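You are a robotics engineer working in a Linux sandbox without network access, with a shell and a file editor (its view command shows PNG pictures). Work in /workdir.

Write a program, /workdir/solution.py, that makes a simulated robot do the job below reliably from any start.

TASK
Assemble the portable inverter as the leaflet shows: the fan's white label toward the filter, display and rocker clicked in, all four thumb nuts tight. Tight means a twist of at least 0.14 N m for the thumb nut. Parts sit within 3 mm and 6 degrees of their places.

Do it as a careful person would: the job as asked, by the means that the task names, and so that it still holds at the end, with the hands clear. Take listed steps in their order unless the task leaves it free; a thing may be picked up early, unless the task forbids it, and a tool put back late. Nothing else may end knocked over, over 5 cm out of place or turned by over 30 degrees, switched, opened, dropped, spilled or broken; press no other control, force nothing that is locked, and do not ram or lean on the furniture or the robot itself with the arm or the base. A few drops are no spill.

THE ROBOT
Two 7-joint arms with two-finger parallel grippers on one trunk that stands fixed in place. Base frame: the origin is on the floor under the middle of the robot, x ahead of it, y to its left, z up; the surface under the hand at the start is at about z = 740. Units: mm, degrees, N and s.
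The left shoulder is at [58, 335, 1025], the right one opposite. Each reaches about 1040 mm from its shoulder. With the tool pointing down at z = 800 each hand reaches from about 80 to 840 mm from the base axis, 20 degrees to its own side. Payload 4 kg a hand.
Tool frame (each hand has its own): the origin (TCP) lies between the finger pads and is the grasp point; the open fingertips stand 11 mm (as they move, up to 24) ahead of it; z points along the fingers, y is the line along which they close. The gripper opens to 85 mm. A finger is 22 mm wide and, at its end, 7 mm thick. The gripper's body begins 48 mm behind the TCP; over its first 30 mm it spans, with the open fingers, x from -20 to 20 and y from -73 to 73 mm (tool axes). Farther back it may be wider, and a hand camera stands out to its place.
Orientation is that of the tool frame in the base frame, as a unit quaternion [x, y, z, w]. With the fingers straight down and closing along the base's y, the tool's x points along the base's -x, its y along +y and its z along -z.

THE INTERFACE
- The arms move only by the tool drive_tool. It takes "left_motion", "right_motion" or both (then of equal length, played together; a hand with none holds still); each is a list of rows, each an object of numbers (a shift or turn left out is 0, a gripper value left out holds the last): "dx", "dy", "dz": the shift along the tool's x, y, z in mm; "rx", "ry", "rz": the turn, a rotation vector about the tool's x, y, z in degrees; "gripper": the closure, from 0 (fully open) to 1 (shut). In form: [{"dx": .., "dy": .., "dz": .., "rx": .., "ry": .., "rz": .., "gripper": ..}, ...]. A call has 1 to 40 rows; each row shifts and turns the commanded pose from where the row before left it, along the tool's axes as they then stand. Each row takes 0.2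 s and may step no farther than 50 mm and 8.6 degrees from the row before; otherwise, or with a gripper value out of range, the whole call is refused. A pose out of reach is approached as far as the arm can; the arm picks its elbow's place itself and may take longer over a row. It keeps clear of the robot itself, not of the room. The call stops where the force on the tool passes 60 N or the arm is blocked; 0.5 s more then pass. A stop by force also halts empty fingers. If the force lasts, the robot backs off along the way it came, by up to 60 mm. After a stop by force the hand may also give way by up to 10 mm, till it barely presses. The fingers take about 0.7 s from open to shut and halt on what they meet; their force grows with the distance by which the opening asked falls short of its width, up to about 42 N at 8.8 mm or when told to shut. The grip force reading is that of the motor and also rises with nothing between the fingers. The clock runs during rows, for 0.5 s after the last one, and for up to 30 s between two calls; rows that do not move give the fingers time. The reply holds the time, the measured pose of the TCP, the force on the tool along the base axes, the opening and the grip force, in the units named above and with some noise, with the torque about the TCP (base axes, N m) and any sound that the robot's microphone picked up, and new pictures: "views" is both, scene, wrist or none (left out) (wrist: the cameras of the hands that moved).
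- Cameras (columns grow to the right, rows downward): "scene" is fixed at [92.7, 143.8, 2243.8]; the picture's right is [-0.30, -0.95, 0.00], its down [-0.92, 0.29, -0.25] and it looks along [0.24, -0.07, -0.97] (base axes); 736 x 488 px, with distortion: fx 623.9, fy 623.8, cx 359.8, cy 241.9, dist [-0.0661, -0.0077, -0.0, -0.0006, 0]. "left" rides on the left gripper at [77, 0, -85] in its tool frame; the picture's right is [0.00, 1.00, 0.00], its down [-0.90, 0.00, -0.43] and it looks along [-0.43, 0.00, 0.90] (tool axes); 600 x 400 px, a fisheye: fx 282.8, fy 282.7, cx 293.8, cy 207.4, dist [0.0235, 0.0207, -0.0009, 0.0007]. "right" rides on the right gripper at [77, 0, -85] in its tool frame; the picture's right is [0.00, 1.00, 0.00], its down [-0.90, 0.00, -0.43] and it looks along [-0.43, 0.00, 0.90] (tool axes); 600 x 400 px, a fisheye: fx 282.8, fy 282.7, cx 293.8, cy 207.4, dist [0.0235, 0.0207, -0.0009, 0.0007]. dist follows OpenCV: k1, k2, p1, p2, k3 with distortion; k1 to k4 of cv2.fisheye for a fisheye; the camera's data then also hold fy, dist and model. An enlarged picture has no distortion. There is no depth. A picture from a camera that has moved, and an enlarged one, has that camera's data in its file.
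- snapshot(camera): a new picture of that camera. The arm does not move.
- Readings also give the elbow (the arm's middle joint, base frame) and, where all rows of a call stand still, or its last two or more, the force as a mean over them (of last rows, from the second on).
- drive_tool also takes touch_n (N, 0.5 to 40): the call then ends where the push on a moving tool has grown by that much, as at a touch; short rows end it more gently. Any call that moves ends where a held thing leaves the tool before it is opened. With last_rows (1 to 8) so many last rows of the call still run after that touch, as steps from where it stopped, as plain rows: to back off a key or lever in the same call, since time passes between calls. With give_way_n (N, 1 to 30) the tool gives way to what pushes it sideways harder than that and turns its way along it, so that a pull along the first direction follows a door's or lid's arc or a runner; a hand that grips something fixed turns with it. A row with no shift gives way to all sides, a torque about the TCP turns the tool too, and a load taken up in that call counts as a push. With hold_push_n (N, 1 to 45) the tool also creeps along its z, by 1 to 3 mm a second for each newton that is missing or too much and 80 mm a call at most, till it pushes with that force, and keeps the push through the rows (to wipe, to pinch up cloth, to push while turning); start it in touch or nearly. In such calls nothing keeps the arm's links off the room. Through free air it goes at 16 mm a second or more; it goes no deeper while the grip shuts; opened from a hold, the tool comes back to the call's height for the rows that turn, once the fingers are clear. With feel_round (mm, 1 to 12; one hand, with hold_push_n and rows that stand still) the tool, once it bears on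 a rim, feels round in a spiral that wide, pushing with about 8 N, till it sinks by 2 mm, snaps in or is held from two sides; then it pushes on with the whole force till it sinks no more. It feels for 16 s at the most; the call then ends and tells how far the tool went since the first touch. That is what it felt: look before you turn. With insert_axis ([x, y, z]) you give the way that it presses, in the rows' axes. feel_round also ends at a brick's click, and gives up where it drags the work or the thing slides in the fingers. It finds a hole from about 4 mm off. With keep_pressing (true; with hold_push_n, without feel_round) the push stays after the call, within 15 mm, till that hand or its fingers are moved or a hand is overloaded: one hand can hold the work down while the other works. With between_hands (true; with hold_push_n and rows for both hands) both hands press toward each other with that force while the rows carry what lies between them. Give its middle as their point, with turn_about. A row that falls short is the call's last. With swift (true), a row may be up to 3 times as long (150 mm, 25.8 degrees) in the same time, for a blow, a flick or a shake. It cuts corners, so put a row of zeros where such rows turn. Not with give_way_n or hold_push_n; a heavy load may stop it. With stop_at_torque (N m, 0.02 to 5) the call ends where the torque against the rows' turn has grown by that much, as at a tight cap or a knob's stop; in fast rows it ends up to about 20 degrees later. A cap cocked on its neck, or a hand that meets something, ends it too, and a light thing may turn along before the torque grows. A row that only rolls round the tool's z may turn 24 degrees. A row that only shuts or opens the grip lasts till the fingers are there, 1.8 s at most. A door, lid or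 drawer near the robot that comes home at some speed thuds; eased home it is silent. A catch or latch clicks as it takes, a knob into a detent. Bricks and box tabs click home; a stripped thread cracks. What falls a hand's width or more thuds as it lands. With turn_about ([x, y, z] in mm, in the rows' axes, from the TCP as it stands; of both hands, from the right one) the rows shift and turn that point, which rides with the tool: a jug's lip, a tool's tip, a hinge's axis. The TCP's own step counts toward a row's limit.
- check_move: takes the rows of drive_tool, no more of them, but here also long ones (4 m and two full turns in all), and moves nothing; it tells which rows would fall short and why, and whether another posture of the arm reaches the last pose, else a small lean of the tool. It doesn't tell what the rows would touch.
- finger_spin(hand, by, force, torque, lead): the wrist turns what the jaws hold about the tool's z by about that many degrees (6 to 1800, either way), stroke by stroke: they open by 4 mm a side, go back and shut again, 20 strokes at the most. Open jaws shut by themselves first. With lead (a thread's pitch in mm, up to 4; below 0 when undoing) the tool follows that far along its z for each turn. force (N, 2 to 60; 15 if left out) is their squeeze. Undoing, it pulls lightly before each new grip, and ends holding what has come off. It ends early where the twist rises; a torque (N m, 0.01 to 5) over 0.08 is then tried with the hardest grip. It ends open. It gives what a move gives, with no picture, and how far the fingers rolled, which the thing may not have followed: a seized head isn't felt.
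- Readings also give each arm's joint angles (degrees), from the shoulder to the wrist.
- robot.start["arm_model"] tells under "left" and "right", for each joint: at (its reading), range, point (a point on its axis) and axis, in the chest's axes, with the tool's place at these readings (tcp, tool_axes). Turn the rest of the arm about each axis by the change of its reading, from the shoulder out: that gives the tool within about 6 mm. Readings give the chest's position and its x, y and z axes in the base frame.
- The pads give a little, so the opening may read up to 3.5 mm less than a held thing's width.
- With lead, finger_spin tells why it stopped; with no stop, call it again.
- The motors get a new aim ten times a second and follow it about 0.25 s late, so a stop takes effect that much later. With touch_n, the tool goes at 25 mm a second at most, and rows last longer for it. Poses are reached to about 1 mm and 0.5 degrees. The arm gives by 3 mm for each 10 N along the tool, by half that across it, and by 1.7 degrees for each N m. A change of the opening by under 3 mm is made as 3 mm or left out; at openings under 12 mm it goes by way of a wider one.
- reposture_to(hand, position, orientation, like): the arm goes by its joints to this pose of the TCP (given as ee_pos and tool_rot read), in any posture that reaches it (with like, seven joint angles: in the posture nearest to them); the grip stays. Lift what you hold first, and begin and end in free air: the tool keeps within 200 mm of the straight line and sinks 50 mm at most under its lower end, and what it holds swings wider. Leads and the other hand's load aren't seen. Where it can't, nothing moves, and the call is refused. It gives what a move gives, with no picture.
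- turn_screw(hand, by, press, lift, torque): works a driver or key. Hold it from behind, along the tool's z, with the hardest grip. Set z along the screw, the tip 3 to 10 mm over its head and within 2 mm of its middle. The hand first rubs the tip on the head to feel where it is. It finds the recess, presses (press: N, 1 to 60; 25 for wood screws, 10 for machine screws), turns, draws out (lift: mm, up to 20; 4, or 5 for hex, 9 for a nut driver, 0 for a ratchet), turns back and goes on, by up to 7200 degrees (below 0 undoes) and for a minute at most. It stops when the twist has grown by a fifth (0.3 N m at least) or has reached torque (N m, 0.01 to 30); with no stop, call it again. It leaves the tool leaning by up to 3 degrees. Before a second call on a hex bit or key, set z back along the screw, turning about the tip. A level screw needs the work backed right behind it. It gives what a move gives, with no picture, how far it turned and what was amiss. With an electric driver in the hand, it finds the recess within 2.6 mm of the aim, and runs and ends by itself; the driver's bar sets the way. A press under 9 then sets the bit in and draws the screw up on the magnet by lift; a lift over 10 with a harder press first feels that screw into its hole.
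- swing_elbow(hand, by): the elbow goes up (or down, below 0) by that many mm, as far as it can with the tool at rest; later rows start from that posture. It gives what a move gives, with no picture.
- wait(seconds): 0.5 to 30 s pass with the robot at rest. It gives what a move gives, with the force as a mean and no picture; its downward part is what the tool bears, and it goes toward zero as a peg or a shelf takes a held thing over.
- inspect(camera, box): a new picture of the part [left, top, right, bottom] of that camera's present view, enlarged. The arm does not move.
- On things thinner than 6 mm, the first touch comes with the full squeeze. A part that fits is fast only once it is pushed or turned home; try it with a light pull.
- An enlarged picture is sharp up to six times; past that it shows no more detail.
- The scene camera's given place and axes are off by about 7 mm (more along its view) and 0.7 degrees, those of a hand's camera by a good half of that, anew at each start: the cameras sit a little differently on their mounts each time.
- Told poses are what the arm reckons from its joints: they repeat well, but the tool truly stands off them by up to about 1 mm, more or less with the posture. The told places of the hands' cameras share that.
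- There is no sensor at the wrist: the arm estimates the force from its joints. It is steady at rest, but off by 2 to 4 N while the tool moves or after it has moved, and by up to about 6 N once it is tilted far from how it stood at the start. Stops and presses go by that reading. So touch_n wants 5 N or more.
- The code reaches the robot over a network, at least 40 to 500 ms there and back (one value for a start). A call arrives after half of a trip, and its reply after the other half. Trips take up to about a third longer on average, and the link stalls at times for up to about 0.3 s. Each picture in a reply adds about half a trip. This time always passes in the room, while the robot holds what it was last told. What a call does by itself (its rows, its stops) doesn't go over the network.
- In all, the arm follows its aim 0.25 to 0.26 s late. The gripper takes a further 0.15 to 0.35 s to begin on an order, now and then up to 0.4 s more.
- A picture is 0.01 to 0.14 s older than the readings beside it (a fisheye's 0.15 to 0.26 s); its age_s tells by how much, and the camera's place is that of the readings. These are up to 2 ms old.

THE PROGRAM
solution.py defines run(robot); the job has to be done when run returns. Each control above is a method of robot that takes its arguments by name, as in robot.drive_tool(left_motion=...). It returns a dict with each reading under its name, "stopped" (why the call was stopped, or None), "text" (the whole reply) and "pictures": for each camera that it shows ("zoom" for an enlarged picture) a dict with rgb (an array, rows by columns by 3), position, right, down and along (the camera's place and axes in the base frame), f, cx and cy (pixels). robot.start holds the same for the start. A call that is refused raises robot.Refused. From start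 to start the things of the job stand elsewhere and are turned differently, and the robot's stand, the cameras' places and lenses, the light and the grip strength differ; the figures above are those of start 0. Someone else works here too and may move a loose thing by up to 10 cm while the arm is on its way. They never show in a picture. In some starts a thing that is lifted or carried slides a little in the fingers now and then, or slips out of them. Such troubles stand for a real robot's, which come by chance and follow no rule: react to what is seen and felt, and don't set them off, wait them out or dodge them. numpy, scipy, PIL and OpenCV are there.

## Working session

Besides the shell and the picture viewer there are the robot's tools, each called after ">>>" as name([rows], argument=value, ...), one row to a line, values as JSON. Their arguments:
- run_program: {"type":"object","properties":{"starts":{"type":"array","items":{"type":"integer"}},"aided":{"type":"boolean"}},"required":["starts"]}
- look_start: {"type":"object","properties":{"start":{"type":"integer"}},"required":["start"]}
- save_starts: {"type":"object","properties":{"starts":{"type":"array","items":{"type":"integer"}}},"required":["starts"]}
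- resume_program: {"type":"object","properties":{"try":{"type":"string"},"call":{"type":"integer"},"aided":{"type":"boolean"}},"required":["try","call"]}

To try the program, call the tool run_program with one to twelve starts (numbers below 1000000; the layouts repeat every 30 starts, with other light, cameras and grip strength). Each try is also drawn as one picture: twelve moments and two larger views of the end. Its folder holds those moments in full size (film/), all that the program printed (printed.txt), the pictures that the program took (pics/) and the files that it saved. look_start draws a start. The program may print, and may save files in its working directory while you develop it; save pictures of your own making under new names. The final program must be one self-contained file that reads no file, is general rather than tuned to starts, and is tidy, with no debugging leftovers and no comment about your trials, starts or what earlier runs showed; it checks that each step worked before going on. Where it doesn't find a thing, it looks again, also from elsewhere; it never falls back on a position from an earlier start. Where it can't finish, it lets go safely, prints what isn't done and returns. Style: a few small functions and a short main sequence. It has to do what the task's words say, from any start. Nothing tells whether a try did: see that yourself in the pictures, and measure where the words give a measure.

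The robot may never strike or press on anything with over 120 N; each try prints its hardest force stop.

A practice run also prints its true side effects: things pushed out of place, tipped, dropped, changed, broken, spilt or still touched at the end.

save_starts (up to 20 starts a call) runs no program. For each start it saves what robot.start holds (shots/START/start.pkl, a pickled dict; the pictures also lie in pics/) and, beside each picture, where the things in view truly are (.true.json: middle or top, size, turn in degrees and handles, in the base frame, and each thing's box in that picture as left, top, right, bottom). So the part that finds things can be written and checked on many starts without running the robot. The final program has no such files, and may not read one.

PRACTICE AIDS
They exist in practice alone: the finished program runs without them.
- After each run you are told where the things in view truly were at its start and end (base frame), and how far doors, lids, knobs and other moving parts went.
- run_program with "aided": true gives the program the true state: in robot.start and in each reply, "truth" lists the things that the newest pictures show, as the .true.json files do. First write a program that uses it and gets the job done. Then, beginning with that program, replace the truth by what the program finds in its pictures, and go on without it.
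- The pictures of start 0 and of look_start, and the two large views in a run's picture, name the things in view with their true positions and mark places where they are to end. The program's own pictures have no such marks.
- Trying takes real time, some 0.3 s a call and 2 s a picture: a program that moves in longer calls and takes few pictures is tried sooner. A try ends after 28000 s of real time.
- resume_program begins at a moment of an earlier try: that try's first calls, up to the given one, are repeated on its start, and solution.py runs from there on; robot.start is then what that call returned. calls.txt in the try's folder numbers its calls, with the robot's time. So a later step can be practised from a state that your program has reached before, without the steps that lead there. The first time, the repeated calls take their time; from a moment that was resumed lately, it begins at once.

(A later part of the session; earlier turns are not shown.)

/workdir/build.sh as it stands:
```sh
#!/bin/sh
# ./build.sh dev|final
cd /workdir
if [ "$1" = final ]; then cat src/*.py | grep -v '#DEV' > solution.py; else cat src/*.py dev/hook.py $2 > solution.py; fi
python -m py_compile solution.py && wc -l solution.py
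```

```bash
cd /workdir; for s in 378 382 387; do echo "--- $s"; grep -E "^DROP|^HUNTED|^Trouble|^ERROR|^== STEP|FIT press|FIT refit chassis" runs/057_start$s/log.txt | cut -c1-170 | head -50; done
```

```text
--- 378
== STEP 0 rail call=41 t=75.0 real=71 cpu=15
  FIT refit chassis v[57] s=0.85 c=1.00 n=[224] d=[-0.01 -0.07  0.    0.    0.   -0.08]
ERROR rail -1.68 -1.91
== STEP 1 rail call=78 t=156.4 real=135 cpu=18
  FIT refit chassis v[94] s=0.86 c=1.00 n=[192] d=[0.03 0.01 0.   0.   0.   0.01]
ERROR rail -1.54 -1.49
== STEP 2 fan call=115 t=212.9 real=185 cpu=21
  FIT refit chassis v[131] s=0.78 c=0.89 n=[350] d=[0.3  0.02 0.   0.   0.   0.04]
  FIT refit chassis v[139] s=0.78 c=0.99 n=[102] d=[-0.77  0.18  0.    0.    0.   -0.  ]
  FIT refit chassis v[144] s=0.78 c=0.96 n=[103] d=[ 0.01  0.01  0.    0.    0.   -0.  ]
  FIT refit chassis v[149] s=0.78 c=0.97 n=[103] d=[-0.01 -0.    0.    0.    0.   -0.  ]
ERROR fan -1.76 -1.98
== STEP 3 filter call=162 t=286.1 real=256 cpu=26
  FIT refit chassis v[178] s=0.72 c=0.99 n=[451] d=[ 0.45 -0.27  0.    0.    0.    0.03]
  FIT refit chassis v[186] s=0.80 c=1.00 n=[123] d=[-0.67  0.1   0.    0.    0.    0.  ]
  FIT refit chassis v[191] s=0.81 c=1.00 n=[121] d=[0.21 0.17 0.   0.   0.   0.  ]
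ERROR filter 0.63 8.28
ERROR filter -1.77 -1.60
DROP seated filter
Trouble: the filter was lost from view
== STEP 3 filter call=242 t=419.4 real=386 cpu=36
  FIT refit chassis v[246] s=0.77 c=0.98 n=[473] d=[ 0.03 -0.03  0.    0.    0.    0.04]
ERROR filter -0.35 -1.26
DROPPED IN filter True
== STEP 4 board call=259 t=461.1 real=423 cpu=36
  FIT refit chassis v[274] s=0.86 c=0.98 n=[224] d=[-0.84  0.25  0.    0.    0.   -0.01]
ERROR board -1.52 -1.63
== STEP 5 outlet call=294 t=514.8 real=476 cpu=39
  FIT refit chassis v[312] s=0.80 c=0.62 n=[381] d=[0.49 0.47 0.   0.   0.   0.14]
  FIT refit chassis v[320] s=0.83 c=0.72 n=[96] d=[-0.38 -0.3   0.    0.    0.   -0.  ]
  FIT refit chassis v[343] s=0.82 c=0.63 n=[388] d=[-2.77  0.34  0.    0.    0.   -0.85]
  FIT refit chassis v[351] s=0.82 c=0.70 n=[97] d=[-0.12  0.15  0.    0.    0.   -0.  ]
ERROR outlet -1.69 -2.36
== STEP 6 louvre call=364 t=648.6 real=640 cpu=45
  FIT refit chassis v[404] s=0.80 c=0.77 n=[291] d=[-0.48 -0.42  0.    0.    0.   -0.19]
  FIT refit chassis v[412] s=0.82 c=0.69 n=[75] d=[ 0.   -0.33  0.    0.    0.    0.  ]
ERROR louvre -2.15 -2.04
== STEP 7 cover call=425 t=776.9 real=744 cpu=50
  FIT refit chassis v[441] s=0.80 c=0.80 n=[251] d=[ 0.29 -0.43  0.    0.    0.    0.03]
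ERROR cover -1.60 -1.45
== STEP 8 display call=472 t=857.7 real=821 cpu=56
  FIT refit chassis v[490] s=0.77 c=0.93 n=[256] d=[0.2  0.04 0.   0.   0.   0.14]
  FIT refit chassis v[498] s=0.71 c=0.99 n=[92] d=[-0.12  0.04  0.    0.    0.   -0.  ]
DROP belief display [582.8   85.23 740.     0.     0.    73.05]
ERROR display 2.55 -1.63
ERROR display 3.26 1.03
  FIT refit chassis v[529] s=0.76 c=0.97 n=[199] d=[1.62 4.3  0.   0.   0.   0.06]
ERROR display 0.26 -0.77
DROPPED IN display True
== STEP 9 rocker call=542 t=975.0 real=951 cpu=62
--- 382
HUNTED nut (array([596., -99., 746.]), array([-0.01, -0.  ,  1.  ]))
== STEP 0 rail call=57 t=146.5 real=132 cpu=36
  FIT refit chassis v[61] s=0.80 c=0.98 n=[564] d=[-0.68  0.09  0.    0.    0.   -0.13]
  FIT refit chassis v[65] s=0.80 c=0.97 n=[487] d=[ 0.13 -0.35  0.    0.    0.   -0.03]
  FIT refit chassis v[73] s=0.82 c=0.98 n=[487] d=[-0.06  0.9  -0.   -0.   -0.   -0.3 ]
  FIT refit chassis v[89] s=0.85 c=0.99 n=[231] d=[ 0.76  0.18 -0.   -0.   -0.   -0.03]
ERROR rail -1.59 -1.20
== STEP 1 rail call=116 t=248.0 real=219 cpu=40
  FIT refit chassis v[132] s=0.82 c=0.99 n=[199] d=[-0.05 -0.87  0.    0.    0.    0.01]
ERROR rail -1.31 -1.86
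== STEP 2 fan call=153 t=306.7 real=270 cpu=43
  FIT refit chassis v[171] s=0.84 c=0.95 n=[351] d=[-1.53  1.41  0.    0.    0.    0.18]
  FIT refit chassis v[179] s=0.76 c=1.00 n=[105] d=[ 0.11 -0.21  0.    0.   -0.    0.  ]
  FIT refit chassis v[184] s=0.77 c=1.00 n=[105] d=[-0.01  0.01 -0.    0.   -0.    0.  ]
  FIT refit chassis v[189] s=0.77 c=1.00 n=[105] d=[ 0.    0.01 -0.    0.   -0.    0.  ]
ERROR fan -1.73 -2.29
== STEP 3 filter call=202 t=369.0 real=331 cpu=48
  FIT refit chassis v[218] s=0.83 c=0.98 n=[366] d=[-0.34 -0.04  0.   -0.   -0.   -0.01]
  FIT refit chassis v[226] s=0.75 c=1.00 n=[112] d=[ 0.43 -0.12 -0.    0.   -0.    0.  ]
ERROR filter 0.19 9.27
ERROR filter -0.50 -0.96
DROP seated filter
Trouble: the filter was lost from view
== STEP 3 filter call=277 t=473.8 real=438 cpu=57
  FIT refit chassis v[281] s=0.81 c=1.00 n=[476] d=[-0.57 -0.28  0.    0.    0.    0.09]
ERROR filter -0.36 -1.43
DROPPED IN filter True
== STEP 4 board call=294 t=509.6 real=471 cpu=58
  FIT refit chassis v[309] s=0.86 c=1.00 n=[149] d=[ 0.66 -0.06 -0.   -0.   -0.   -0.  ]
ERROR board -1.53 -1.61
== STEP 5 outlet call=329 t=553.4 real=512 cpu=60
  FIT refit chassis v[345] s=0.78 c=0.85 n=[353] d=[-0.69 -0.05  0.    0.    0.    0.09]
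  FIT refit chassis v[353] s=0.78 c=0.81 n=[82] d=[ 0.81 -0.09 -0.   -0.    0.    0.  ]
  FIT refit chassis v[358] s=0.78 c=0.77 n=[80] d=[ 0.35 -0.11 -0.   -0.    0.    0.  ]
  FIT refit chassis v[363] s=0.78 c=0.78 n=[74] d=[-0.15  0.2   0.   -0.    0.    0.  ]
ERROR outlet -1.34 -1.86
== STEP 6 louvre call=376 t=612.2 real=577 cpu=65
  FIT refit chassis v[416] s=0.81 c=0.74 n=[295] d=[-1.58  0.44  0.   -0.   -0.   -0.04]
  FIT refit chassis v[424] s=0.74 c=0.96 n=[283] d=[-0.24 -0.2   0.    0.   -0.    0.  ]
ERROR louvre -1.67 -2.13
== STEP 7 cover call=437 t=714.7 real=664 cpu=70
  FIT refit chassis v[455] s=0.85 c=0.86 n=[252] d=[ 1.75 -0.11 -0.01  0.    0.    0.  ]
ERROR cover -1.78 -1.52
== STEP 8 display call=481 t=774.2 real=720 cpu=73
  FIT refit chassis v[521] s=0.78 c=0.97 n=[200] d=[-0.25  0.44 -0.   -0.   -0.   -0.03]
  FIT refit chassis v[529] s=0.71 c=0.93 n=[147] d=[-0.15  0.14  0.   -0.    0.    0.  ]
DROP belief display [660.76 178.53 738.99  -0.07  -0.23 -91.46]
ERROR display 1.93 -3.17
== STEP 9 rocker call=544 t=863.2 real=799 cpu=78
  FIT refit chassis v[584] s=0.75 c=0.94 n=[219] d=[-3.35 -3.62  0.02  0.    0.    0.05]
--- 387
== STEP 0 rail call=41 t=67.0 real=65 cpu=15
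  FIT refit chassis v[57] s=0.86 c=0.95 n=[316] d=[ 0.33  0.33  0.    0.    0.   -0.04]
ERROR rail -1.59 -1.32
== STEP 1 rail call=78 t=145.5 real=129 cpu=18
  FIT refit chassis v[94] s=0.85 c=0.99 n=[195] d=[ 0.22 -0.04  0.    0.    0.    0.  ]
ERROR rail -1.60 -0.90
== STEP 2 fan call=115 t=199.7 real=178 cpu=21
  FIT refit chassis v[131] s=0.80 c=0.97 n=[446] d=[-0.4  -0.18  0.    0.    0.   -0.02]
  FIT refit chassis v[139] s=0.82 c=1.00 n=[145] d=[0.24 0.42 0.   0.   0.   0.  ]
  FIT refit chassis v[144] s=0.81 c=1.00 n=[145] d=[ 0.01 -0.01  0.    0.    0.    0.  ]
  FIT refit chassis v[149] s=0.81 c=1.00 n=[145] d=[-0.    0.01  0.    0.    0.    0.  ]
ERROR fan -1.60 -1.99
== STEP 3 filter call=162 t=261.1 real=244 cpu=26
  FIT refit chassis v[180] s=0.82 c=0.98 n=[366] d=[ 0.09 -0.61  0.    0.    0.    0.16]
  FIT refit chassis v[188] s=0.78 c=1.00 n=[117] d=[0.37 0.39 0.   0.   0.   0.  ]
ERROR filter 0.40 9.16
  FIT refit chassis v[207] s=0.80 c=1.00 n=[466] d=[-0.34 -0.25  0.    0.    0.   -0.13]
ERROR filter -1.11 -1.71
DROP seated filter
Trouble: the filter was lost from view
== STEP 3 filter call=245 t=389.9 real=367 cpu=36
  FIT refit chassis v[249] s=0.79 c=0.99 n=[476] d=[ 0.35 -0.11  0.    0.    0.   -0.08]
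ERROR filter -1.59 -1.49
DROPPED IN filter True
== STEP 4 board call=262 t=428.6 real=402 cpu=37
  FIT refit chassis v[277] s=0.88 c=1.00 n=[131] d=[-0.17  0.2   0.    0.    0.   -0.  ]
ERROR board -1.71 -2.05
== STEP 5 outlet call=297 t=478.8 real=453 cpu=40
  FIT refit chassis v[315] s=0.84 c=0.80 n=[378] d=[0.37 0.3  0.   0.   0.   0.21]
  FIT refit chassis v[323] s=0.80 c=0.75 n=[95] d=[ 0.28  0.26  0.    0.    0.   -0.  ]
ERROR outlet -1.44 -2.03
== STEP 6 louvre call=336 t=544.5 real=516 cpu=43
  FIT refit chassis v[374] s=0.83 c=0.85 n=[290] d=[-1.11 -0.58  0.    0.    0.   -0.22]
  FIT refit chassis v[382] s=0.76 c=0.99 n=[262] d=[-0.19  0.33  0.    0.    0.    0.  ]
ERROR louvre -1.67 -2.01
== STEP 7 cover call=395 t=654.4 real=606 cpu=49
  FIT refit chassis v[412] s=0.85 c=0.81 n=[264] d=[ 0.59 -0.86  0.    0.    0.    0.04]
ERROR cover -1.89 -2.18
== STEP 8 display call=443 t=721.0 real=671 cpu=53
  FIT refit chassis v[461] s=0.76 c=0.94 n=[233] d=[1.62 0.41 0.   0.   0.   0.29]
  FIT refit chassis v[469] s=0.69 c=1.00 n=[83] d=[-0.34  0.26  0.    0.    0.    0.  ]
DROP belief display [573.55  35.35 740.     0.     0.    84.57]
ERROR display 3.88 3.07
  FIT refit chassis v[488] s=0.74 c=0.97 n=[176] d=[ 1.55  3.79  0.    0.    0.   -0.1 ]
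ERROR display -0.80 -0.72
DROPPED IN display True
== STEP 9 rocker call=501 t=806.7 real=763 cpu=58
  FIT refit chassis v[519] s=0.79 c=0.93 n=[210] d=[-1.19  0.69  0.    0.    0.   -0.32]
  FIT refit chassis v[527] s=0.73 c=1.00 n=[70] d=[0.03 0.22 0.   0.   0.   0.  ]
DROP belief rocker [572.39  33.39 740.     0.     0.    84.15]
```

```bash
cd /workdir && for s in 378 382 387; do echo "--- $s"; sed -n '/^== STEP 9/,$p' runs/057_start$s/log.txt | grep -E "^DROP|^HUNTED|^Trouble|^ERROR|^== STEP|^HEARD|FIT refit chassis|^Not done|^The inv" | cut -c1-150 | head -18; done; ./build.sh final && rm -rf /tmp/src_058 && cp -r src /tmp/src_058 && cp solution.py /tmp/solution_058.py && grep -c "Dev\.\|DEV\|pickle" solution.py; diff solution.py /tmp/solution_055.py | grep -c '^[<>]'
```

```text
--- 378
== STEP 9 rocker call=542 t=975.0 real=951 cpu=62
HEARD 'thud' ['stopped', 'text', 'time_s', 'chest position', 'chest axes', 'heard', 'stopped in row 5 (left hand)', 'pictures']
Trouble: the rocker slipped from the fingers
HUNTED rocker (array([434.,  21., 751.]), array([ 0.01, -0.01,  1.  ]))
== STEP 9 rocker call=617 t=1153.7 real=1090 cpu=84
  FIT refit chassis v[633] s=0.76 c=0.98 n=[212] d=[-0.44 -0.14  0.    0.    0.   -0.03]
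  FIT refit chassis v[641] s=0.69 c=0.74 n=[90] d=[-0.04  0.1   0.    0.    0.    0.  ]
HEARD 'snap' ['stopped', 'text', 'time_s', 'chest position', 'chest axes', 'heard', 'pictures']
DROP belief rocker [581.3   84.49 740.     0.     0.    72.68]
ERROR rocker 2.31 -3.10
Not done: rocker, nut, nut, nut, nut
--- 382
== STEP 9 rocker call=544 t=863.2 real=799 cpu=78
  FIT refit chassis v[584] s=0.75 c=0.94 n=[219] d=[-3.35 -3.62  0.02  0.    0.    0.05]
  FIT refit chassis v[592] s=0.69 c=0.98 n=[69] d=[ 0.   -0.17  0.   -0.    0.   -0.  ]
HEARD 'snap' ['stopped', 'text', 'time_s', 'chest position', 'chest axes', 'heard', 'pictures']
DROP belief rocker [660.55 179.17 738.99  -0.07  -0.23 -91.41]
ERROR rocker 1.29 -3.28
Not done: rocker, nut, nut, nut, nut
--- 387
== STEP 9 rocker call=501 t=806.7 real=763 cpu=58
  FIT refit chassis v[519] s=0.79 c=0.93 n=[210] d=[-1.19  0.69  0.    0.    0.   -0.32]
  FIT refit chassis v[527] s=0.73 c=1.00 n=[70] d=[0.03 0.22 0.   0.   0.   0.  ]
HEARD 'snap' ['stopped', 'text', 'time_s', 'chest position', 'chest axes', 'heard', 'pictures']
DROP belief rocker [572.39  33.39 740.     0.     0.    84.15]
ERROR rocker 3.61 -5.01
  FIT refit chassis v[546] s=0.76 c=0.95 n=[167] d=[2.41 3.53 0.   0.   0.   0.1 ]
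ERROR rocker 0.66 -3.97
DROPPED IN rocker True
Not done: rocker, nut, nut, nut, nut
2266 solution.py
0
13
```

>>> run_program(starts=[440,441,442,443,444,445,446,447,448,449])

```text
start 440: the program ran to its end; ended at 1870 s after 704 calls; force stops 0; side effects: none; picture: runs/058_start440/film.png
truly, at the start (base frame, mm): inverter chassis middle [569.0, 146.0, 786.0], turned -95.0 degrees; board rail middle [474.0, 110.0, 749.0], turned -87.0 degrees; board rail middle [431.0, 171.0, 749.0], turned 95.0 degrees; tested circuit board middle [552.0, 351.0, 764.0], turned -86.0 degrees; case fan middle [459.0, -88.0, 770.0], turned -95.0 degrees; air filter middle [607.0, -163.0, 777.0], turned -109.0 degrees; louvred end plate middle [498.0, -185.0, 754.0], turned 148.0 degrees; outlet end plate middle [624.0, -114.0, 785.0], turned -109.0 degrees; inverter cover middle [555.0, 483.0, 795.0], turned 179.0 degrees; thumb nut middle [462.0, -411.0, 746.0], turned 42.0 degrees; thumb nut middle [458.0, -358.0, 746.0], turned 41.0 degrees; thumb nut middle [707.0, 129.0, 746.0], turned -62.0 degrees; thumb nut middle [395.0, -183.0, 746.0], turned -1.0 degrees; display module middle [536.0, -321.0, 749.0], turned -175.0 degrees; power rocker middle [679.0, -316.0, 751.0], turned 177.0 degrees; plate stand middle [607.0, -163.0, 758.0], turned -109.0 degrees
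truly, at the end (base frame, mm): inverter chassis middle [569.0, 147.0, 786.0], turned -95.0 degrees; board rail middle [609.0, 152.0, 755.0], turned -95.0 degrees; board rail middle [531.0, 158.0, 755.0], turned 85.0 degrees; tested circuit board middle [570.0, 154.0, 778.0], turned 175.0 degrees; case fan middle [561.0, 51.0, 776.0], turned 26.0 degrees; air filter middle [560.0, 35.0, 776.0], turned -94.0 degrees; louvred end plate middle [559.0, 19.0, 784.0], turned -95.0 degrees; outlet end plate middle [578.0, 262.0, 784.0], turned -95.0 degrees; inverter cover middle [569.0, 146.0, 801.0], turned -94.0 degrees; thumb nut middle [628.0, 261.0, 830.0], turned 69.0 degrees; thumb nut middle [510.0, 32.0, 830.0], turned 15.0 degrees; thumb nut middle [609.0, 24.0, 830.0], turned -90.0 degrees; thumb nut middle [529.0, 269.0, 830.0], turned -29.0 degrees; display module middle [575.0, 226.0, 823.0], turned -94.0 degrees; power rocker middle [563.0, 66.0, 824.0], turned 86.0 degrees; plate stand middle [607.0, -163.0, 758.0], turned -109.0 degrees
The inverter is assembled.

start 441: the program ran to its end; ended at 1886 s after 748 calls; force stops 0; side effects: none; picture: runs/058_start441/film.png
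truly, at the start (base frame, mm): inverter chassis middle [658.0, 14.0, 786.0], turned -119.0 degrees; board rail middle [423.0, 20.0, 749.0], turned -100.0 degrees; board rail middle [492.0, 62.0, 749.0], turned 101.0 degrees; tested circuit board middle [518.0, 333.0, 764.0], turned -168.0 degrees; case fan middle [486.0, -118.0, 770.0], turned -79.0 degrees; air filter middle [705.0, -230.0, 777.0], turned -92.0 degrees; louvred end plate middle [772.0, -281.0, 769.0], turned -130.0 degrees; outlet end plate middle [707.0, -179.0, 785.0], turned -92.0 degrees; inverter cover middle [658.0, 313.0, 795.0], turned -93.0 degrees; thumb nut middle [584.0, -442.0, 746.0], turned -179.0 degrees; thumb nut middle [520.0, -265.0, 746.0], turned 89.0 degrees; thumb nut middle [554.0, -385.0, 746.0], turned -129.0 degrees; thumb nut middle [495.0, -351.0, 746.0], turned -83.0 degrees; display module middle [577.0, -221.0, 749.0], turned 110.0 degrees; power rocker middle [499.0, -485.0, 751.0], turned 69.0 degrees; plate stand middle [705.0, -230.0, 758.0], turned -92.0 degrees
truly, at the end (base frame, mm): inverter chassis middle [638.0, 15.0, 786.0], turned -107.0 degrees; board rail middle [603.0, 34.0, 755.0], turned 73.0 degrees; board rail middle [678.0, 11.0, 755.0], turned -107.0 degrees; tested circuit board middle [640.0, 23.0, 778.0], turned 163.0 degrees; case fan middle [609.0, -76.0, 776.0], turned 8.0 degrees; air filter middle [605.0, -92.0, 776.0], turned 73.0 degrees; louvred end plate middle [600.0, -107.0, 784.0], turned -107.0 degrees; outlet end plate middle [672.0, 126.0, 784.0], turned -107.0 degrees; inverter cover middle [637.0, 16.0, 801.0], turned -107.0 degrees; thumb nut middle [720.0, 114.0, 830.0], turned -133.0 degrees; thumb nut middle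 [650.0, -113.0, 830.0], turned 68.0 degrees; thumb nut middle [555.0, -84.0, 830.0], turned -144.0 degrees; thumb nut middle [626.0, 144.0, 830.0], turned -92.0 degrees; display module middle [661.0, 93.0, 823.0], turned 73.0 degrees; power rocker middle [614.0, -60.0, 824.0], turned 73.0 degrees; plate stand middle [705.0, -231.0, 758.0], turned -92.0 degrees
The inverter is assembled.

start 442: the program ran to its end; ended at 2089 s after 845 calls; force stops 0; side effects: none; picture: runs/058_start442/film.png
truly, at the start (base frame, mm): inverter chassis middle [694.0, 166.0, 786.0], turned -75.0 degrees; board rail middle [555.0, 152.0, 749.0], turned -101.0 degrees; board rail middle [474.0, 90.0, 749.0], turned -83.0 degrees; tested circuit board middle [518.0, 401.0, 764.0], turned -171.0 degrees; case fan middle [517.0, -112.0, 770.0], turned -100.0 degrees; air filter middle [694.0, -125.0, 777.0], turned -90.0 degrees; louvred end plate middle [534.0, -376.0, 750.0], turned -148.0 degrees; outlet end plate middle [694.0, -74.0, 785.0], turned -90.0 degrees; inverter cover middle [739.0, 496.0, 795.0], turned -96.0 degrees; thumb nut middle [595.0, -100.0, 746.0], turned 72.0 degrees; thumb nut middle [534.0, -169.0, 746.0], turned 92.0 degrees; thumb nut middle [610.0, -252.0, 746.0], turned 143.0 degrees; thumb nut middle [603.0, -200.0, 746.0], turned -114.0 degrees; display module middle [668.0, -337.0, 749.0], turned 170.0 degrees; power rocker middle [788.0, -51.0, 751.0], turned 131.0 degrees; plate stand middle [694.0, -125.0, 758.0], turned -90.0 degrees
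truly, at the end (base frame, mm): inverter chassis middle [660.0, 178.0, 786.0], turned -91.0 degrees; board rail middle [699.0, 185.0, 755.0], turned -91.0 degrees; board rail middle [621.0, 187.0, 755.0], turned 89.0 degrees; tested circuit board middle [660.0, 186.0, 778.0], turned 179.0 degrees; case fan middle [657.0, 82.0, 776.0], turned 26.0 degrees; air filter middle [657.0, 66.0, 776.0], turned -91.0 degrees; louvred end plate middle [656.0, 51.0, 784.0], turned -91.0 degrees; outlet end plate middle [663.0, 294.0, 784.0], turned -91.0 degrees; inverter cover middle [659.0, 179.0, 801.0], turned -92.0 degrees; thumb nut middle [706.0, 58.0, 830.0], turned 43.0 degrees; thumb nut middle [613.0, 299.0, 830.0], turned 63.0 degrees; thumb nut middle [712.0, 296.0, 830.0], turned 114.0 degrees; thumb nut middle [607.0, 61.0, 830.0], turned -150.0 degrees; display module middle [661.0, 259.0, 823.0], turned -92.0 degrees; power rocker middle [657.0, 99.0, 824.0], turned 89.0 degrees; plate stand middle [695.0, -125.0, 758.0], turned -90.0 degrees
Trouble: the outlet slipped from the fingers
The inverter is assembled.

start 443: the program ran to its end; ended at 2003 s after 836 calls; force stops 0; side effects: none; picture: runs/058_start443/film.png
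truly, at the start (base frame, mm): inverter chassis middle [682.0, 87.0, 786.0], turned -91.0 degrees; board rail middle [549.0, 171.0, 749.0], turned -121.0 degrees; board rail middle [446.0, 103.0, 749.0], turned 91.0 degrees; tested circuit board middle [482.0, 369.0, 764.0], turned -27.0 degrees; case fan middle [551.0, -79.0, 770.0], turned -83.0 degrees; air filter middle [671.0, -160.0, 777.0], turned -95.0 degrees; louvred end plate middle [479.0, -344.0, 750.0], turned 133.0 degrees; outlet end plate middle [675.0, -109.0, 785.0], turned -95.0 degrees; inverter cover middle [643.0, 410.0, 795.0], turned -93.0 degrees; thumb nut middle [788.0, -138.0, 746.0], turned 98.0 degrees; thumb nut middle [446.0, -110.0, 746.0], turned 6.0 degrees; thumb nut middle [545.0, -239.0, 746.0], turned 177.0 degrees; thumb nut middle [795.0, -256.0, 746.0], turned 132.0 degrees; display module middle [662.0, -371.0, 749.0], turned 146.0 degrees; power rocker middle [491.0, 1.0, 751.0], turned 147.0 degrees; plate stand middle [671.0, -160.0, 758.0], turned -95.0 degrees
truly, at the end (base frame, mm): inverter chassis middle [667.0, 75.0, 786.0], turned -99.0 degrees; board rail middle [706.0, 77.0, 755.0], turned -99.0 degrees; board rail middle [629.0, 89.0, 755.0], turned 81.0 degrees; tested circuit board middle [668.0, 84.0, 778.0], turned 171.0 degrees; case fan middle [652.0, -20.0, 776.0], turned -33.0 degrees; air filter middle [650.0, -36.0, 776.0], turned -99.0 degrees; louvred end plate middle [648.0, -52.0, 784.0], turned -99.0 degrees; outlet end plate middle [684.0, 189.0, 784.0], turned -99.0 degrees; inverter cover middle [667.0, 76.0, 801.0], turned -99.0 degrees; thumb nut middle [698.0, -50.0, 830.0], turned 163.0 degrees; thumb nut middle [636.0, 200.0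, 830.0], turned -16.0 degrees; thumb nut middle [600.0, -35.0, 830.0], turned 176.0 degrees; thumb nut middle [734.0, 185.0, 830.0], turned 8.0 degrees; display module middle [679.0, 155.0, 823.0], turned -99.0 degrees; power rocker middle [655.0, -3.0, 824.0], turned 81.0 degrees; plate stand middle [670.0, -160.0, 758.0], turned -95.0 degrees
Trouble: the display is not where it should be
Trouble: the nut slipped from the fingers
The inverter is assembled.

start 444: the program ran to its end; ended at 1967 s after 726 calls; force stops 0; side effects: none; picture: runs/058_start444/film.png
truly, at the start (base frame, mm): inverter chassis middle [517.0, 99.0, 786.0], turned -91.0 degrees; board rail middle [422.0, 115.0, 749.0], turned -93.0 degrees; board rail middle [363.0, 63.0, 749.0], turned 93.0 degrees; tested circuit board middle [421.0, 385.0, 764.0], turned 12.0 degrees; case fan middle [416.0, -176.0, 770.0], turned -112.0 degrees; air filter middle [583.0, -208.0, 777.0], turned -90.0 degrees; louvred end plate middle [642.0, -42.0, 750.0], turned -22.0 degrees; outlet end plate middle [583.0, -157.0, 785.0], turned -90.0 degrees; inverter cover middle [589.0, 412.0, 795.0], turned 103.0 degrees; thumb nut middle [495.0, -232.0, 746.0], turned 50.0 degrees; thumb nut middle [488.0, -167.0, 746.0], turned 86.0 degrees; thumb nut middle [492.0, -424.0, 746.0], turned 104.0 degrees; thumb nut middle [654.0, -321.0, 746.0], turned 177.0 degrees; display module middle [408.0, -100.0, 749.0], turned 97.0 degrees; power rocker middle [361.0, -257.0, 751.0], turned -43.0 degrees; plate stand middle [583.0, -208.0, 758.0], turned -90.0 degrees
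truly, at the end (base frame, mm): inverter chassis middle [517.0, 99.0, 786.0], turned -91.0 degrees; board rail middle [556.0, 107.0, 755.0], turned -91.0 degrees; board rail middle [478.0, 107.0, 755.0], turned 89.0 degrees; tested circuit board middle [518.0, 107.0, 778.0], turned 179.0 degrees; case fan middle [516.0, 3.0, 776.0], turned 31.0 degrees; air filter middle [515.0, -13.0, 776.0], turned -91.0 degrees; louvred end plate middle [515.0, -29.0, 784.0], turned -91.0 degrees; outlet end plate middle [518.0, 215.0, 784.0], turned -91.0 degrees; inverter cover middle [517.0, 100.0, 801.0], turned -91.0 degrees; thumb nut middle [469.0, 219.0, 830.0], turned 29.0 degrees; thumb nut middle [565.0, -21.0, 830.0], turned 58.0 degrees; thumb nut middle [568.0, 217.0, 830.0], turned 79.0 degrees; thumb nut middle [466.0, -19.0, 830.0], turned 142.0 degrees; display module middle [518.0, 180.0, 823.0], turned -91.0 degrees; power rocker middle [516.0, 20.0, 824.0], turned 89.0 degrees; plate stand middle [583.0, -208.0, 758.0], turned -90.0 degrees
Trouble: the rocker slipped from the fingers
The inverter is assembled.

start 445: the program ran to its end; ended at 2173 s after 810 calls; force stops 0; side effects: none; picture: runs/058_start445/film.png
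truly, at the start (base frame, mm): inverter chassis middle [521.0, -20.0, 786.0], turned -84.0 degrees; board rail middle [395.0, 50.0, 749.0], turned 106.0 degrees; board rail middle [329.0, -10.0, 749.0], turned -88.0 degrees; tested circuit board middle [426.0, 323.0, 764.0], turned -176.0 degrees; case fan middle [485.0, -195.0, 770.0], turned -92.0 degrees; air filter middle [608.0, -267.0, 777.0], turned -80.0 degrees; louvred end plate middle [664.0, -446.0, 750.0], turned -124.0 degrees; outlet end plate middle [599.0, -216.0, 785.0], turned -80.0 degrees; inverter cover middle [724.0, 384.0, 795.0], turned -162.0 degrees; thumb nut middle [388.0, -251.0, 746.0], turned 67.0 degrees; thumb nut middle [459.0, -423.0, 746.0], turned -147.0 degrees; thumb nut middle [471.0, -342.0, 746.0], turned -34.0 degrees; thumb nut middle [359.0, -333.0, 746.0], turned 12.0 degrees; display module middle [385.0, -124.0, 749.0], turned -167.0 degrees; power rocker middle [382.0, -421.0, 751.0], turned -175.0 degrees; plate stand middle [608.0, -267.0, 758.0], turned -80.0 degrees
truly, at the end (base frame, mm): inverter chassis middle [521.0, -20.0, 786.0], turned -84.0 degrees; board rail middle [559.0, -9.0, 755.0], turned -84.0 degrees; board rail middle [481.0, -16.0, 755.0], turned 96.0 degrees; tested circuit board middle [521.0, -12.0, 778.0], turned -174.0 degrees; case fan middle [530.0, -116.0, 776.0], turned 37.0 degrees; air filter middle [532.0, -132.0, 776.0], turned -84.0 degrees; louvred end plate middle [533.0, -148.0, 784.0], turned -84.0 degrees; outlet end plate middle [509.0, 95.0, 784.0], turned -84.0 degrees; inverter cover middle [521.0, -20.0, 801.0], turned -84.0 degrees; thumb nut middle [582.0, -134.0, 830.0], turned 39.0 degrees; thumb nut middle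 [558.0, 103.0, 830.0], turned -176.0 degrees; thumb nut middle [460.0, 93.0, 830.0], turned -27.0 degrees; thumb nut middle [483.0, -143.0, 830.0], turned -17.0 degrees; display module middle [513.0, 60.0, 823.0], turned -84.0 degrees; power rocker middle [529.0, -99.0, 824.0], turned -84.0 degrees; plate stand middle [608.0, -267.0, 758.0], turned -80.0 degrees
Trouble: the rail slipped from the fingers
Trouble: the rail slipped from the fingers
The inverter is assembled.

start 446: the program ran to its end; ended at 9158 s after 2581 calls; force stops 0; side effects: none; picture: runs/058_start446/film.png
truly, at the start (base frame, mm): inverter chassis middle [653.0, 146.0, 786.0], turned -99.0 degrees; board rail middle [767.0, 65.0, 749.0], turned 84.0 degrees; board rail middle [482.0, 201.0, 749.0], turned -150.0 degrees; tested circuit board middle [513.0, 429.0, 764.0], turned -33.0 degrees; case fan middle [610.0, -47.0, 770.0], turned -90.0 degrees; air filter middle [661.0, -197.0, 777.0], turned -111.0 degrees; louvred end plate middle [618.0, -281.0, 747.0], turned -90.0 degrees; outlet end plate middle [679.0, -149.0, 785.0], turned -111.0 degrees; inverter cover middle [694.0, 439.0, 795.0], turned -83.0 degrees; thumb nut middle [544.0, -79.0, 746.0], turned 61.0 degrees; thumb nut middle [471.0, -28.0, 746.0], turned -156.0 degrees; thumb nut middle [632.0, -375.0, 746.0], turned 97.0 degrees; thumb nut middle [541.0, -244.0, 746.0], turned -38.0 degrees; display module middle [525.0, -405.0, 749.0], turned -125.0 degrees; power rocker middle [531.0, 43.0, 751.0], turned 1.0 degrees; plate stand middle [661.0, -197.0, 758.0], turned -111.0 degrees
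truly, at the end (base frame, mm): inverter chassis middle [652.0, 147.0, 786.0], turned -99.0 degrees; board rail middle [692.0, 149.0, 755.0], turned -99.0 degrees; board rail middle [615.0, 162.0, 755.0], turned 81.0 degrees; tested circuit board middle [654.0, 155.0, 778.0], turned 171.0 degrees; case fan middle [637.0, 53.0, 776.0], turned 36.0 degrees; air filter middle [635.0, 35.0, 776.0], turned 81.0 degrees; louvred end plate middle [618.0, -281.0, 747.0], turned -90.0 degrees; outlet end plate middle [658.0, -152.0, 768.0], turned 176.0 degrees; inverter cover middle [694.0, 439.0, 795.0], turned -83.0 degrees; thumb nut middle [544.0, -79.0, 746.0], turned 61.0 degrees; thumb nut middle [471.0, -28.0, 746.0], turned -156.0 degrees; thumb nut middle [632.0, -375.0, 746.0], turned 97.0 degrees; thumb nut middle [541.0, -244.0, 746.0], turned -38.0 degrees; display module middle [525.0, -405.0, 749.0], turned -125.0 degrees; power rocker middle [531.0, 43.0, 751.0], turned 1.0 degrees; plate stand middle [660.0, -197.0, 758.0], turned -111.0 degrees
Trouble: the rail does not sit in its place
Trouble: the outlet slipped from the fingers
Trouble: the outlet is not in sight
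Trouble: the outlet is not in sight
Trouble: the outlet is not in sight
Trouble: the outlet is not in sight
Trouble: the outlet is not in sight
Trouble: the outlet is not in sight
Trouble: the outlet is not in sight
Not done: outlet, louvre, cover, display, rocker, nut, nut, nut, nut

start 447: the program ran to its end; ended at 2454 s after 964 calls; force stops 0; side effects: none; picture: runs/058_start447/film.png
truly, at the start (base frame, mm): inverter chassis middle [573.0, 35.0, 786.0], turned 84.0 degrees; board rail middle [685.0, 27.0, 749.0], turned 93.0 degrees; board rail middle [413.0, 42.0, 749.0], turned -93.0 degrees; tested circuit board middle [385.0, 256.0, 764.0], turned 169.0 degrees; case fan middle [421.0, -127.0, 770.0], turned -87.0 degrees; air filter middle [570.0, -220.0, 777.0], turned -70.0 degrees; louvred end plate middle [682.0, -268.0, 754.0], turned -32.0 degrees; outlet end plate middle [552.0, -172.0, 785.0], turned -70.0 degrees; inverter cover middle [622.0, 449.0, 795.0], turned -51.0 degrees; thumb nut middle [459.0, -187.0, 746.0], turned 51.0 degrees; thumb nut middle [361.0, -65.0, 746.0], turned -153.0 degrees; thumb nut middle [568.0, -427.0, 746.0], turned 52.0 degrees; thumb nut middle [525.0, -362.0, 746.0], turned 123.0 degrees; display module middle [374.0, -258.0, 749.0], turned 108.0 degrees; power rocker middle [464.0, 20.0, 751.0], turned -177.0 degrees; plate stand middle [570.0, -220.0, 758.0], turned -70.0 degrees
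truly, at the end (base frame, mm): inverter chassis middle [573.0, 33.0, 786.0], turned 84.0 degrees; board rail middle [611.0, 21.0, 755.0], turned -96.0 degrees; board rail middle [533.0, 29.0, 755.0], turned 84.0 degrees; tested circuit board middle [572.0, 25.0, 778.0], turned -6.0 degrees; case fan middle [583.0, 129.0, 776.0], turned -160.0 degrees; air filter middle [584.0, 145.0, 776.0], turned -96.0 degrees; louvred end plate middle [586.0, 161.0, 784.0], turned 84.0 degrees; outlet end plate middle [561.0, -82.0, 784.0], turned 84.0 degrees; inverter cover middle [573.0, 33.0, 801.0], turned 84.0 degrees; thumb nut middle [610.0, -90.0, 830.0], turned 14.0 degrees; thumb nut middle [535.0, 156.0, 830.0], turned -179.0 degrees; thumb nut middle [512.0, -80.0, 830.0], turned 20.0 degrees; thumb nut middle [634.0, 147.0, 830.0], turned 98.0 degrees; display module middle [565.0, -47.0, 823.0], turned 84.0 degrees; power rocker middle [581.0, 112.0, 824.0], turned -96.0 degrees; plate stand middle [569.0, -221.0, 758.0], turned -70.0 degrees
Trouble: the rail slipped from the fingers
Trouble: the louvre slipped from the fingers
Trouble: the cover is not where it should be
The inverter is assembled.

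start 448: the program ran to its end; ended at 1768 s after 704 calls; force stops 0; side effects: none; picture: runs/058_start448/film.png
truly, at the start (base frame, mm): inverter chassis middle [479.0, 77.0, 786.0], turned -92.0 degrees; board rail middle [364.0, 91.0, 749.0], turned -87.0 degrees; board rail middle [300.0, 1.0, 749.0], turned 102.0 degrees; tested circuit board middle [358.0, 366.0, 764.0], turned 178.0 degrees; case fan middle [320.0, -123.0, 770.0], turned -113.0 degrees; air filter middle [558.0, -173.0, 777.0], turned -97.0 degrees; louvred end plate middle [348.0, -223.0, 750.0], turned 90.0 degrees; outlet end plate middle [564.0, -122.0, 785.0], turned -97.0 degrees; inverter cover middle [523.0, 373.0, 795.0], turned -77.0 degrees; thumb nut middle [527.0, -294.0, 746.0], turned -23.0 degrees; thumb nut middle [445.0, -269.0, 746.0], turned 51.0 degrees; thumb nut middle [296.0, -348.0, 746.0], turned -123.0 degrees; thumb nut middle [456.0, -110.0, 746.0], turned 59.0 degrees; display module middle [418.0, -354.0, 749.0], turned 41.0 degrees; power rocker middle [590.0, 0.0, 751.0], turned -22.0 degrees; plate stand middle [558.0, -173.0, 758.0], turned -97.0 degrees
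truly, at the end (base frame, mm): inverter chassis middle [479.0, 77.0, 786.0], turned -92.0 degrees; board rail middle [518.0, 84.0, 755.0], turned -92.0 degrees; board rail middle [440.0, 87.0, 755.0], turned 88.0 degrees; tested circuit board middle [479.0, 86.0, 778.0], turned 178.0 degrees; case fan middle [475.0, -18.0, 776.0], turned 27.0 degrees; air filter middle [475.0, -35.0, 776.0], turned -92.0 degrees; louvred end plate middle [475.0, -51.0, 784.0], turned -92.0 degrees; outlet end plate middle [484.0, 193.0, 784.0], turned -92.0 degrees; inverter cover middle [479.0, 77.0, 801.0], turned -92.0 degrees; thumb nut middle [425.0, -40.0, 830.0], turned -26.0 degrees; thumb nut middle [434.0, 198.0, 830.0], turned 91.0 degrees; thumb nut middle [533.0, 194.0, 830.0], turned -100.0 degrees; thumb nut middle [524.0, -44.0, 830.0], turned 31.0 degrees; display module middle [483.0, 157.0, 823.0], turned 88.0 degrees; power rocker middle [476.0, -3.0, 824.0], turned 88.0 degrees; plate stand middle [558.0, -173.0, 758.0], turned -97.0 degrees
Trouble: the nut is not where it should be
The inverter is assembled.

start 449: the program ran to its end; ended at 1723 s after 674 calls; force stops 0; side effects: none; picture: runs/058_start449/film.png
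truly, at the start (base frame, mm): inverter chassis middle [560.0, 100.0, 786.0], turned -80.0 degrees; board rail middle [407.0, 64.0, 749.0], turned -85.0 degrees; board rail middle [359.0, 60.0, 749.0], turned 92.0 degrees; tested circuit board middle [399.0, 413.0, 764.0], turned -26.0 degrees; case fan middle [385.0, -58.0, 770.0], turned -97.0 degrees; air filter middle [603.0, -216.0, 777.0], turned -84.0 degrees; louvred end plate middle [588.0, -394.0, 750.0], turned -107.0 degrees; outlet end plate middle [598.0, -165.0, 785.0], turned -84.0 degrees; inverter cover middle [677.0, 443.0, 795.0], turned 47.0 degrees; thumb nut middle [441.0, -298.0, 746.0], turned 115.0 degrees; thumb nut middle [376.0, -397.0, 746.0], turned 84.0 degrees; thumb nut middle [579.0, -80.0, 746.0], turned 5.0 degrees; thumb nut middle [521.0, -81.0, 746.0], turned 96.0 degrees; display module middle [379.0, -324.0, 749.0], turned 169.0 degrees; power rocker middle [379.0, -239.0, 751.0], turned 55.0 degrees; plate stand middle [603.0, -216.0, 758.0], turned -84.0 degrees
truly, at the end (base frame, mm): inverter chassis middle [560.0, 100.0, 786.0], turned -80.0 degrees; board rail middle [597.0, 115.0, 755.0], turned -80.0 degrees; board rail middle [520.0, 102.0, 755.0], turned 100.0 degrees; tested circuit board middle [559.0, 108.0, 778.0], turned -170.0 degrees; case fan middle [576.0, 6.0, 776.0], turned -8.0 degrees; air filter middle [579.0, -10.0, 776.0], turned -80.0 degrees; louvred end plate middle [582.0, -26.0, 784.0], turned -80.0 degrees; outlet end plate middle [540.0, 214.0, 784.0], turned -80.0 degrees; inverter cover middle [561.0, 100.0, 801.0], turned -80.0 degrees; thumb nut middle [531.0, -25.0, 830.0], turned 115.0 degrees; thumb nut middle [589.0, 226.0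, 830.0], turned 58.0 degrees; thumb nut middle [629.0, -8.0, 830.0], turned -26.0 degrees; thumb nut middle [491.0, 209.0, 830.0], turned 67.0 degrees; display module middle [547.0, 179.0, 823.0], turned 100.0 degrees; power rocker middle [574.0, 21.0, 824.0], turned 99.0 degrees; plate stand middle [603.0, -216.0, 758.0], turned -84.0 degrees
The inverter is assembled.
```

```bash
cd /workdir; awk '{d=$2-p;p=$2} $1>330 && $1<620 && $4!="wait"{printf "%s:%s%.0f ", $1,substr($4,1,1),d}' runs/058_start446/calls.txt | fold -w 220; echo; ls runs/058_start446/pics/*zoom.png | wc -l
```

```text
331:i0 332:d2 333:d2 335:i0 336:d1 337:d2 338:d1 339:d2 340:d2 341:r2 343:i0 345:i0 347:i0 348:d2 349:d4 351:i0 353:i0 354:d2 355:d2 356:d1 357:d2 358:d1 359:d1 360:d2 362:i0 364:i0 365:d4 366:r4 367:d1 368:r5 370:i0 371
:d2 372:d2 374:i0 375:d1 376:d2 377:d1 378:d2 379:d2 380:r10 382:i0 384:i0 386:i0 387:d2 388:d4 390:i0 392:i0 393:d2 395:i0 397:i0 398:d2 400:i0 402:i0 403:d2 404:d2 405:d1 406:d1 407:d1 408:d2 409:d2 411:i0 413:i0 414:d
2 415:d2 416:d2 417:d2 418:d2 419:d2 420:d2 421:d1 422:d2 424:i0 426:i0 427:d2 428:r14 429:d2 430:r3 432:i0 433:d2 434:d2 436:i0 437:d1 438:d2 439:d2 440:d2 441:d2 442:r7 444:i0 446:i0 448:i0 449:d2 450:d4 452:i0 454:i0 
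455:d2 457:i0 459:i0 460:d2 462:i0 464:i0 465:d2 466:d2 467:d1 468:d2 469:d1 470:d1 472:i0 474:i0 475:d3 476:r6 478:i0 479:d2 480:d1 482:i0 483:d1 484:d2 485:d2 486:d2 487:d2 488:r4 489:d2 490:r3 491:r5 492:r2 494:i0 495
:r3 497:i0 498:r2 500:i0 501:r3 502:r2 504:i0 505:r3 507:i0 508:r2 510:i0 511:r3 512:r11 514:i0 516:i0 517:r6 519:i0 521:i0 522:r6 524:i0 526:i0 527:r32 528:r8 530:i0 532:i0 533:r6 535:i0 537:i0 538:r6 540:i0 542:i0 543:
r33 544:r9 546:i0 548:i0 549:r6 551:i0 553:i0 554:r6 556:i0 558:i0 559:r31 560:r10 562:i0 564:i0 565:r6 567:i0 569:i0 570:r6 572:i0 574:i0 575:r31 576:r13 578:i0 580:i0 581:r6 583:i0 585:i0 586:r6 588:i0 590:i0 591:r32 5
92:r14 594:i0 596:i0 597:r6 599:i0 601:i0 602:r6 604:i0 606:i0 607:r27 608:r14 610:i0 612:i0 613:r6 615:i0 617:i0 618:r6 
883
```

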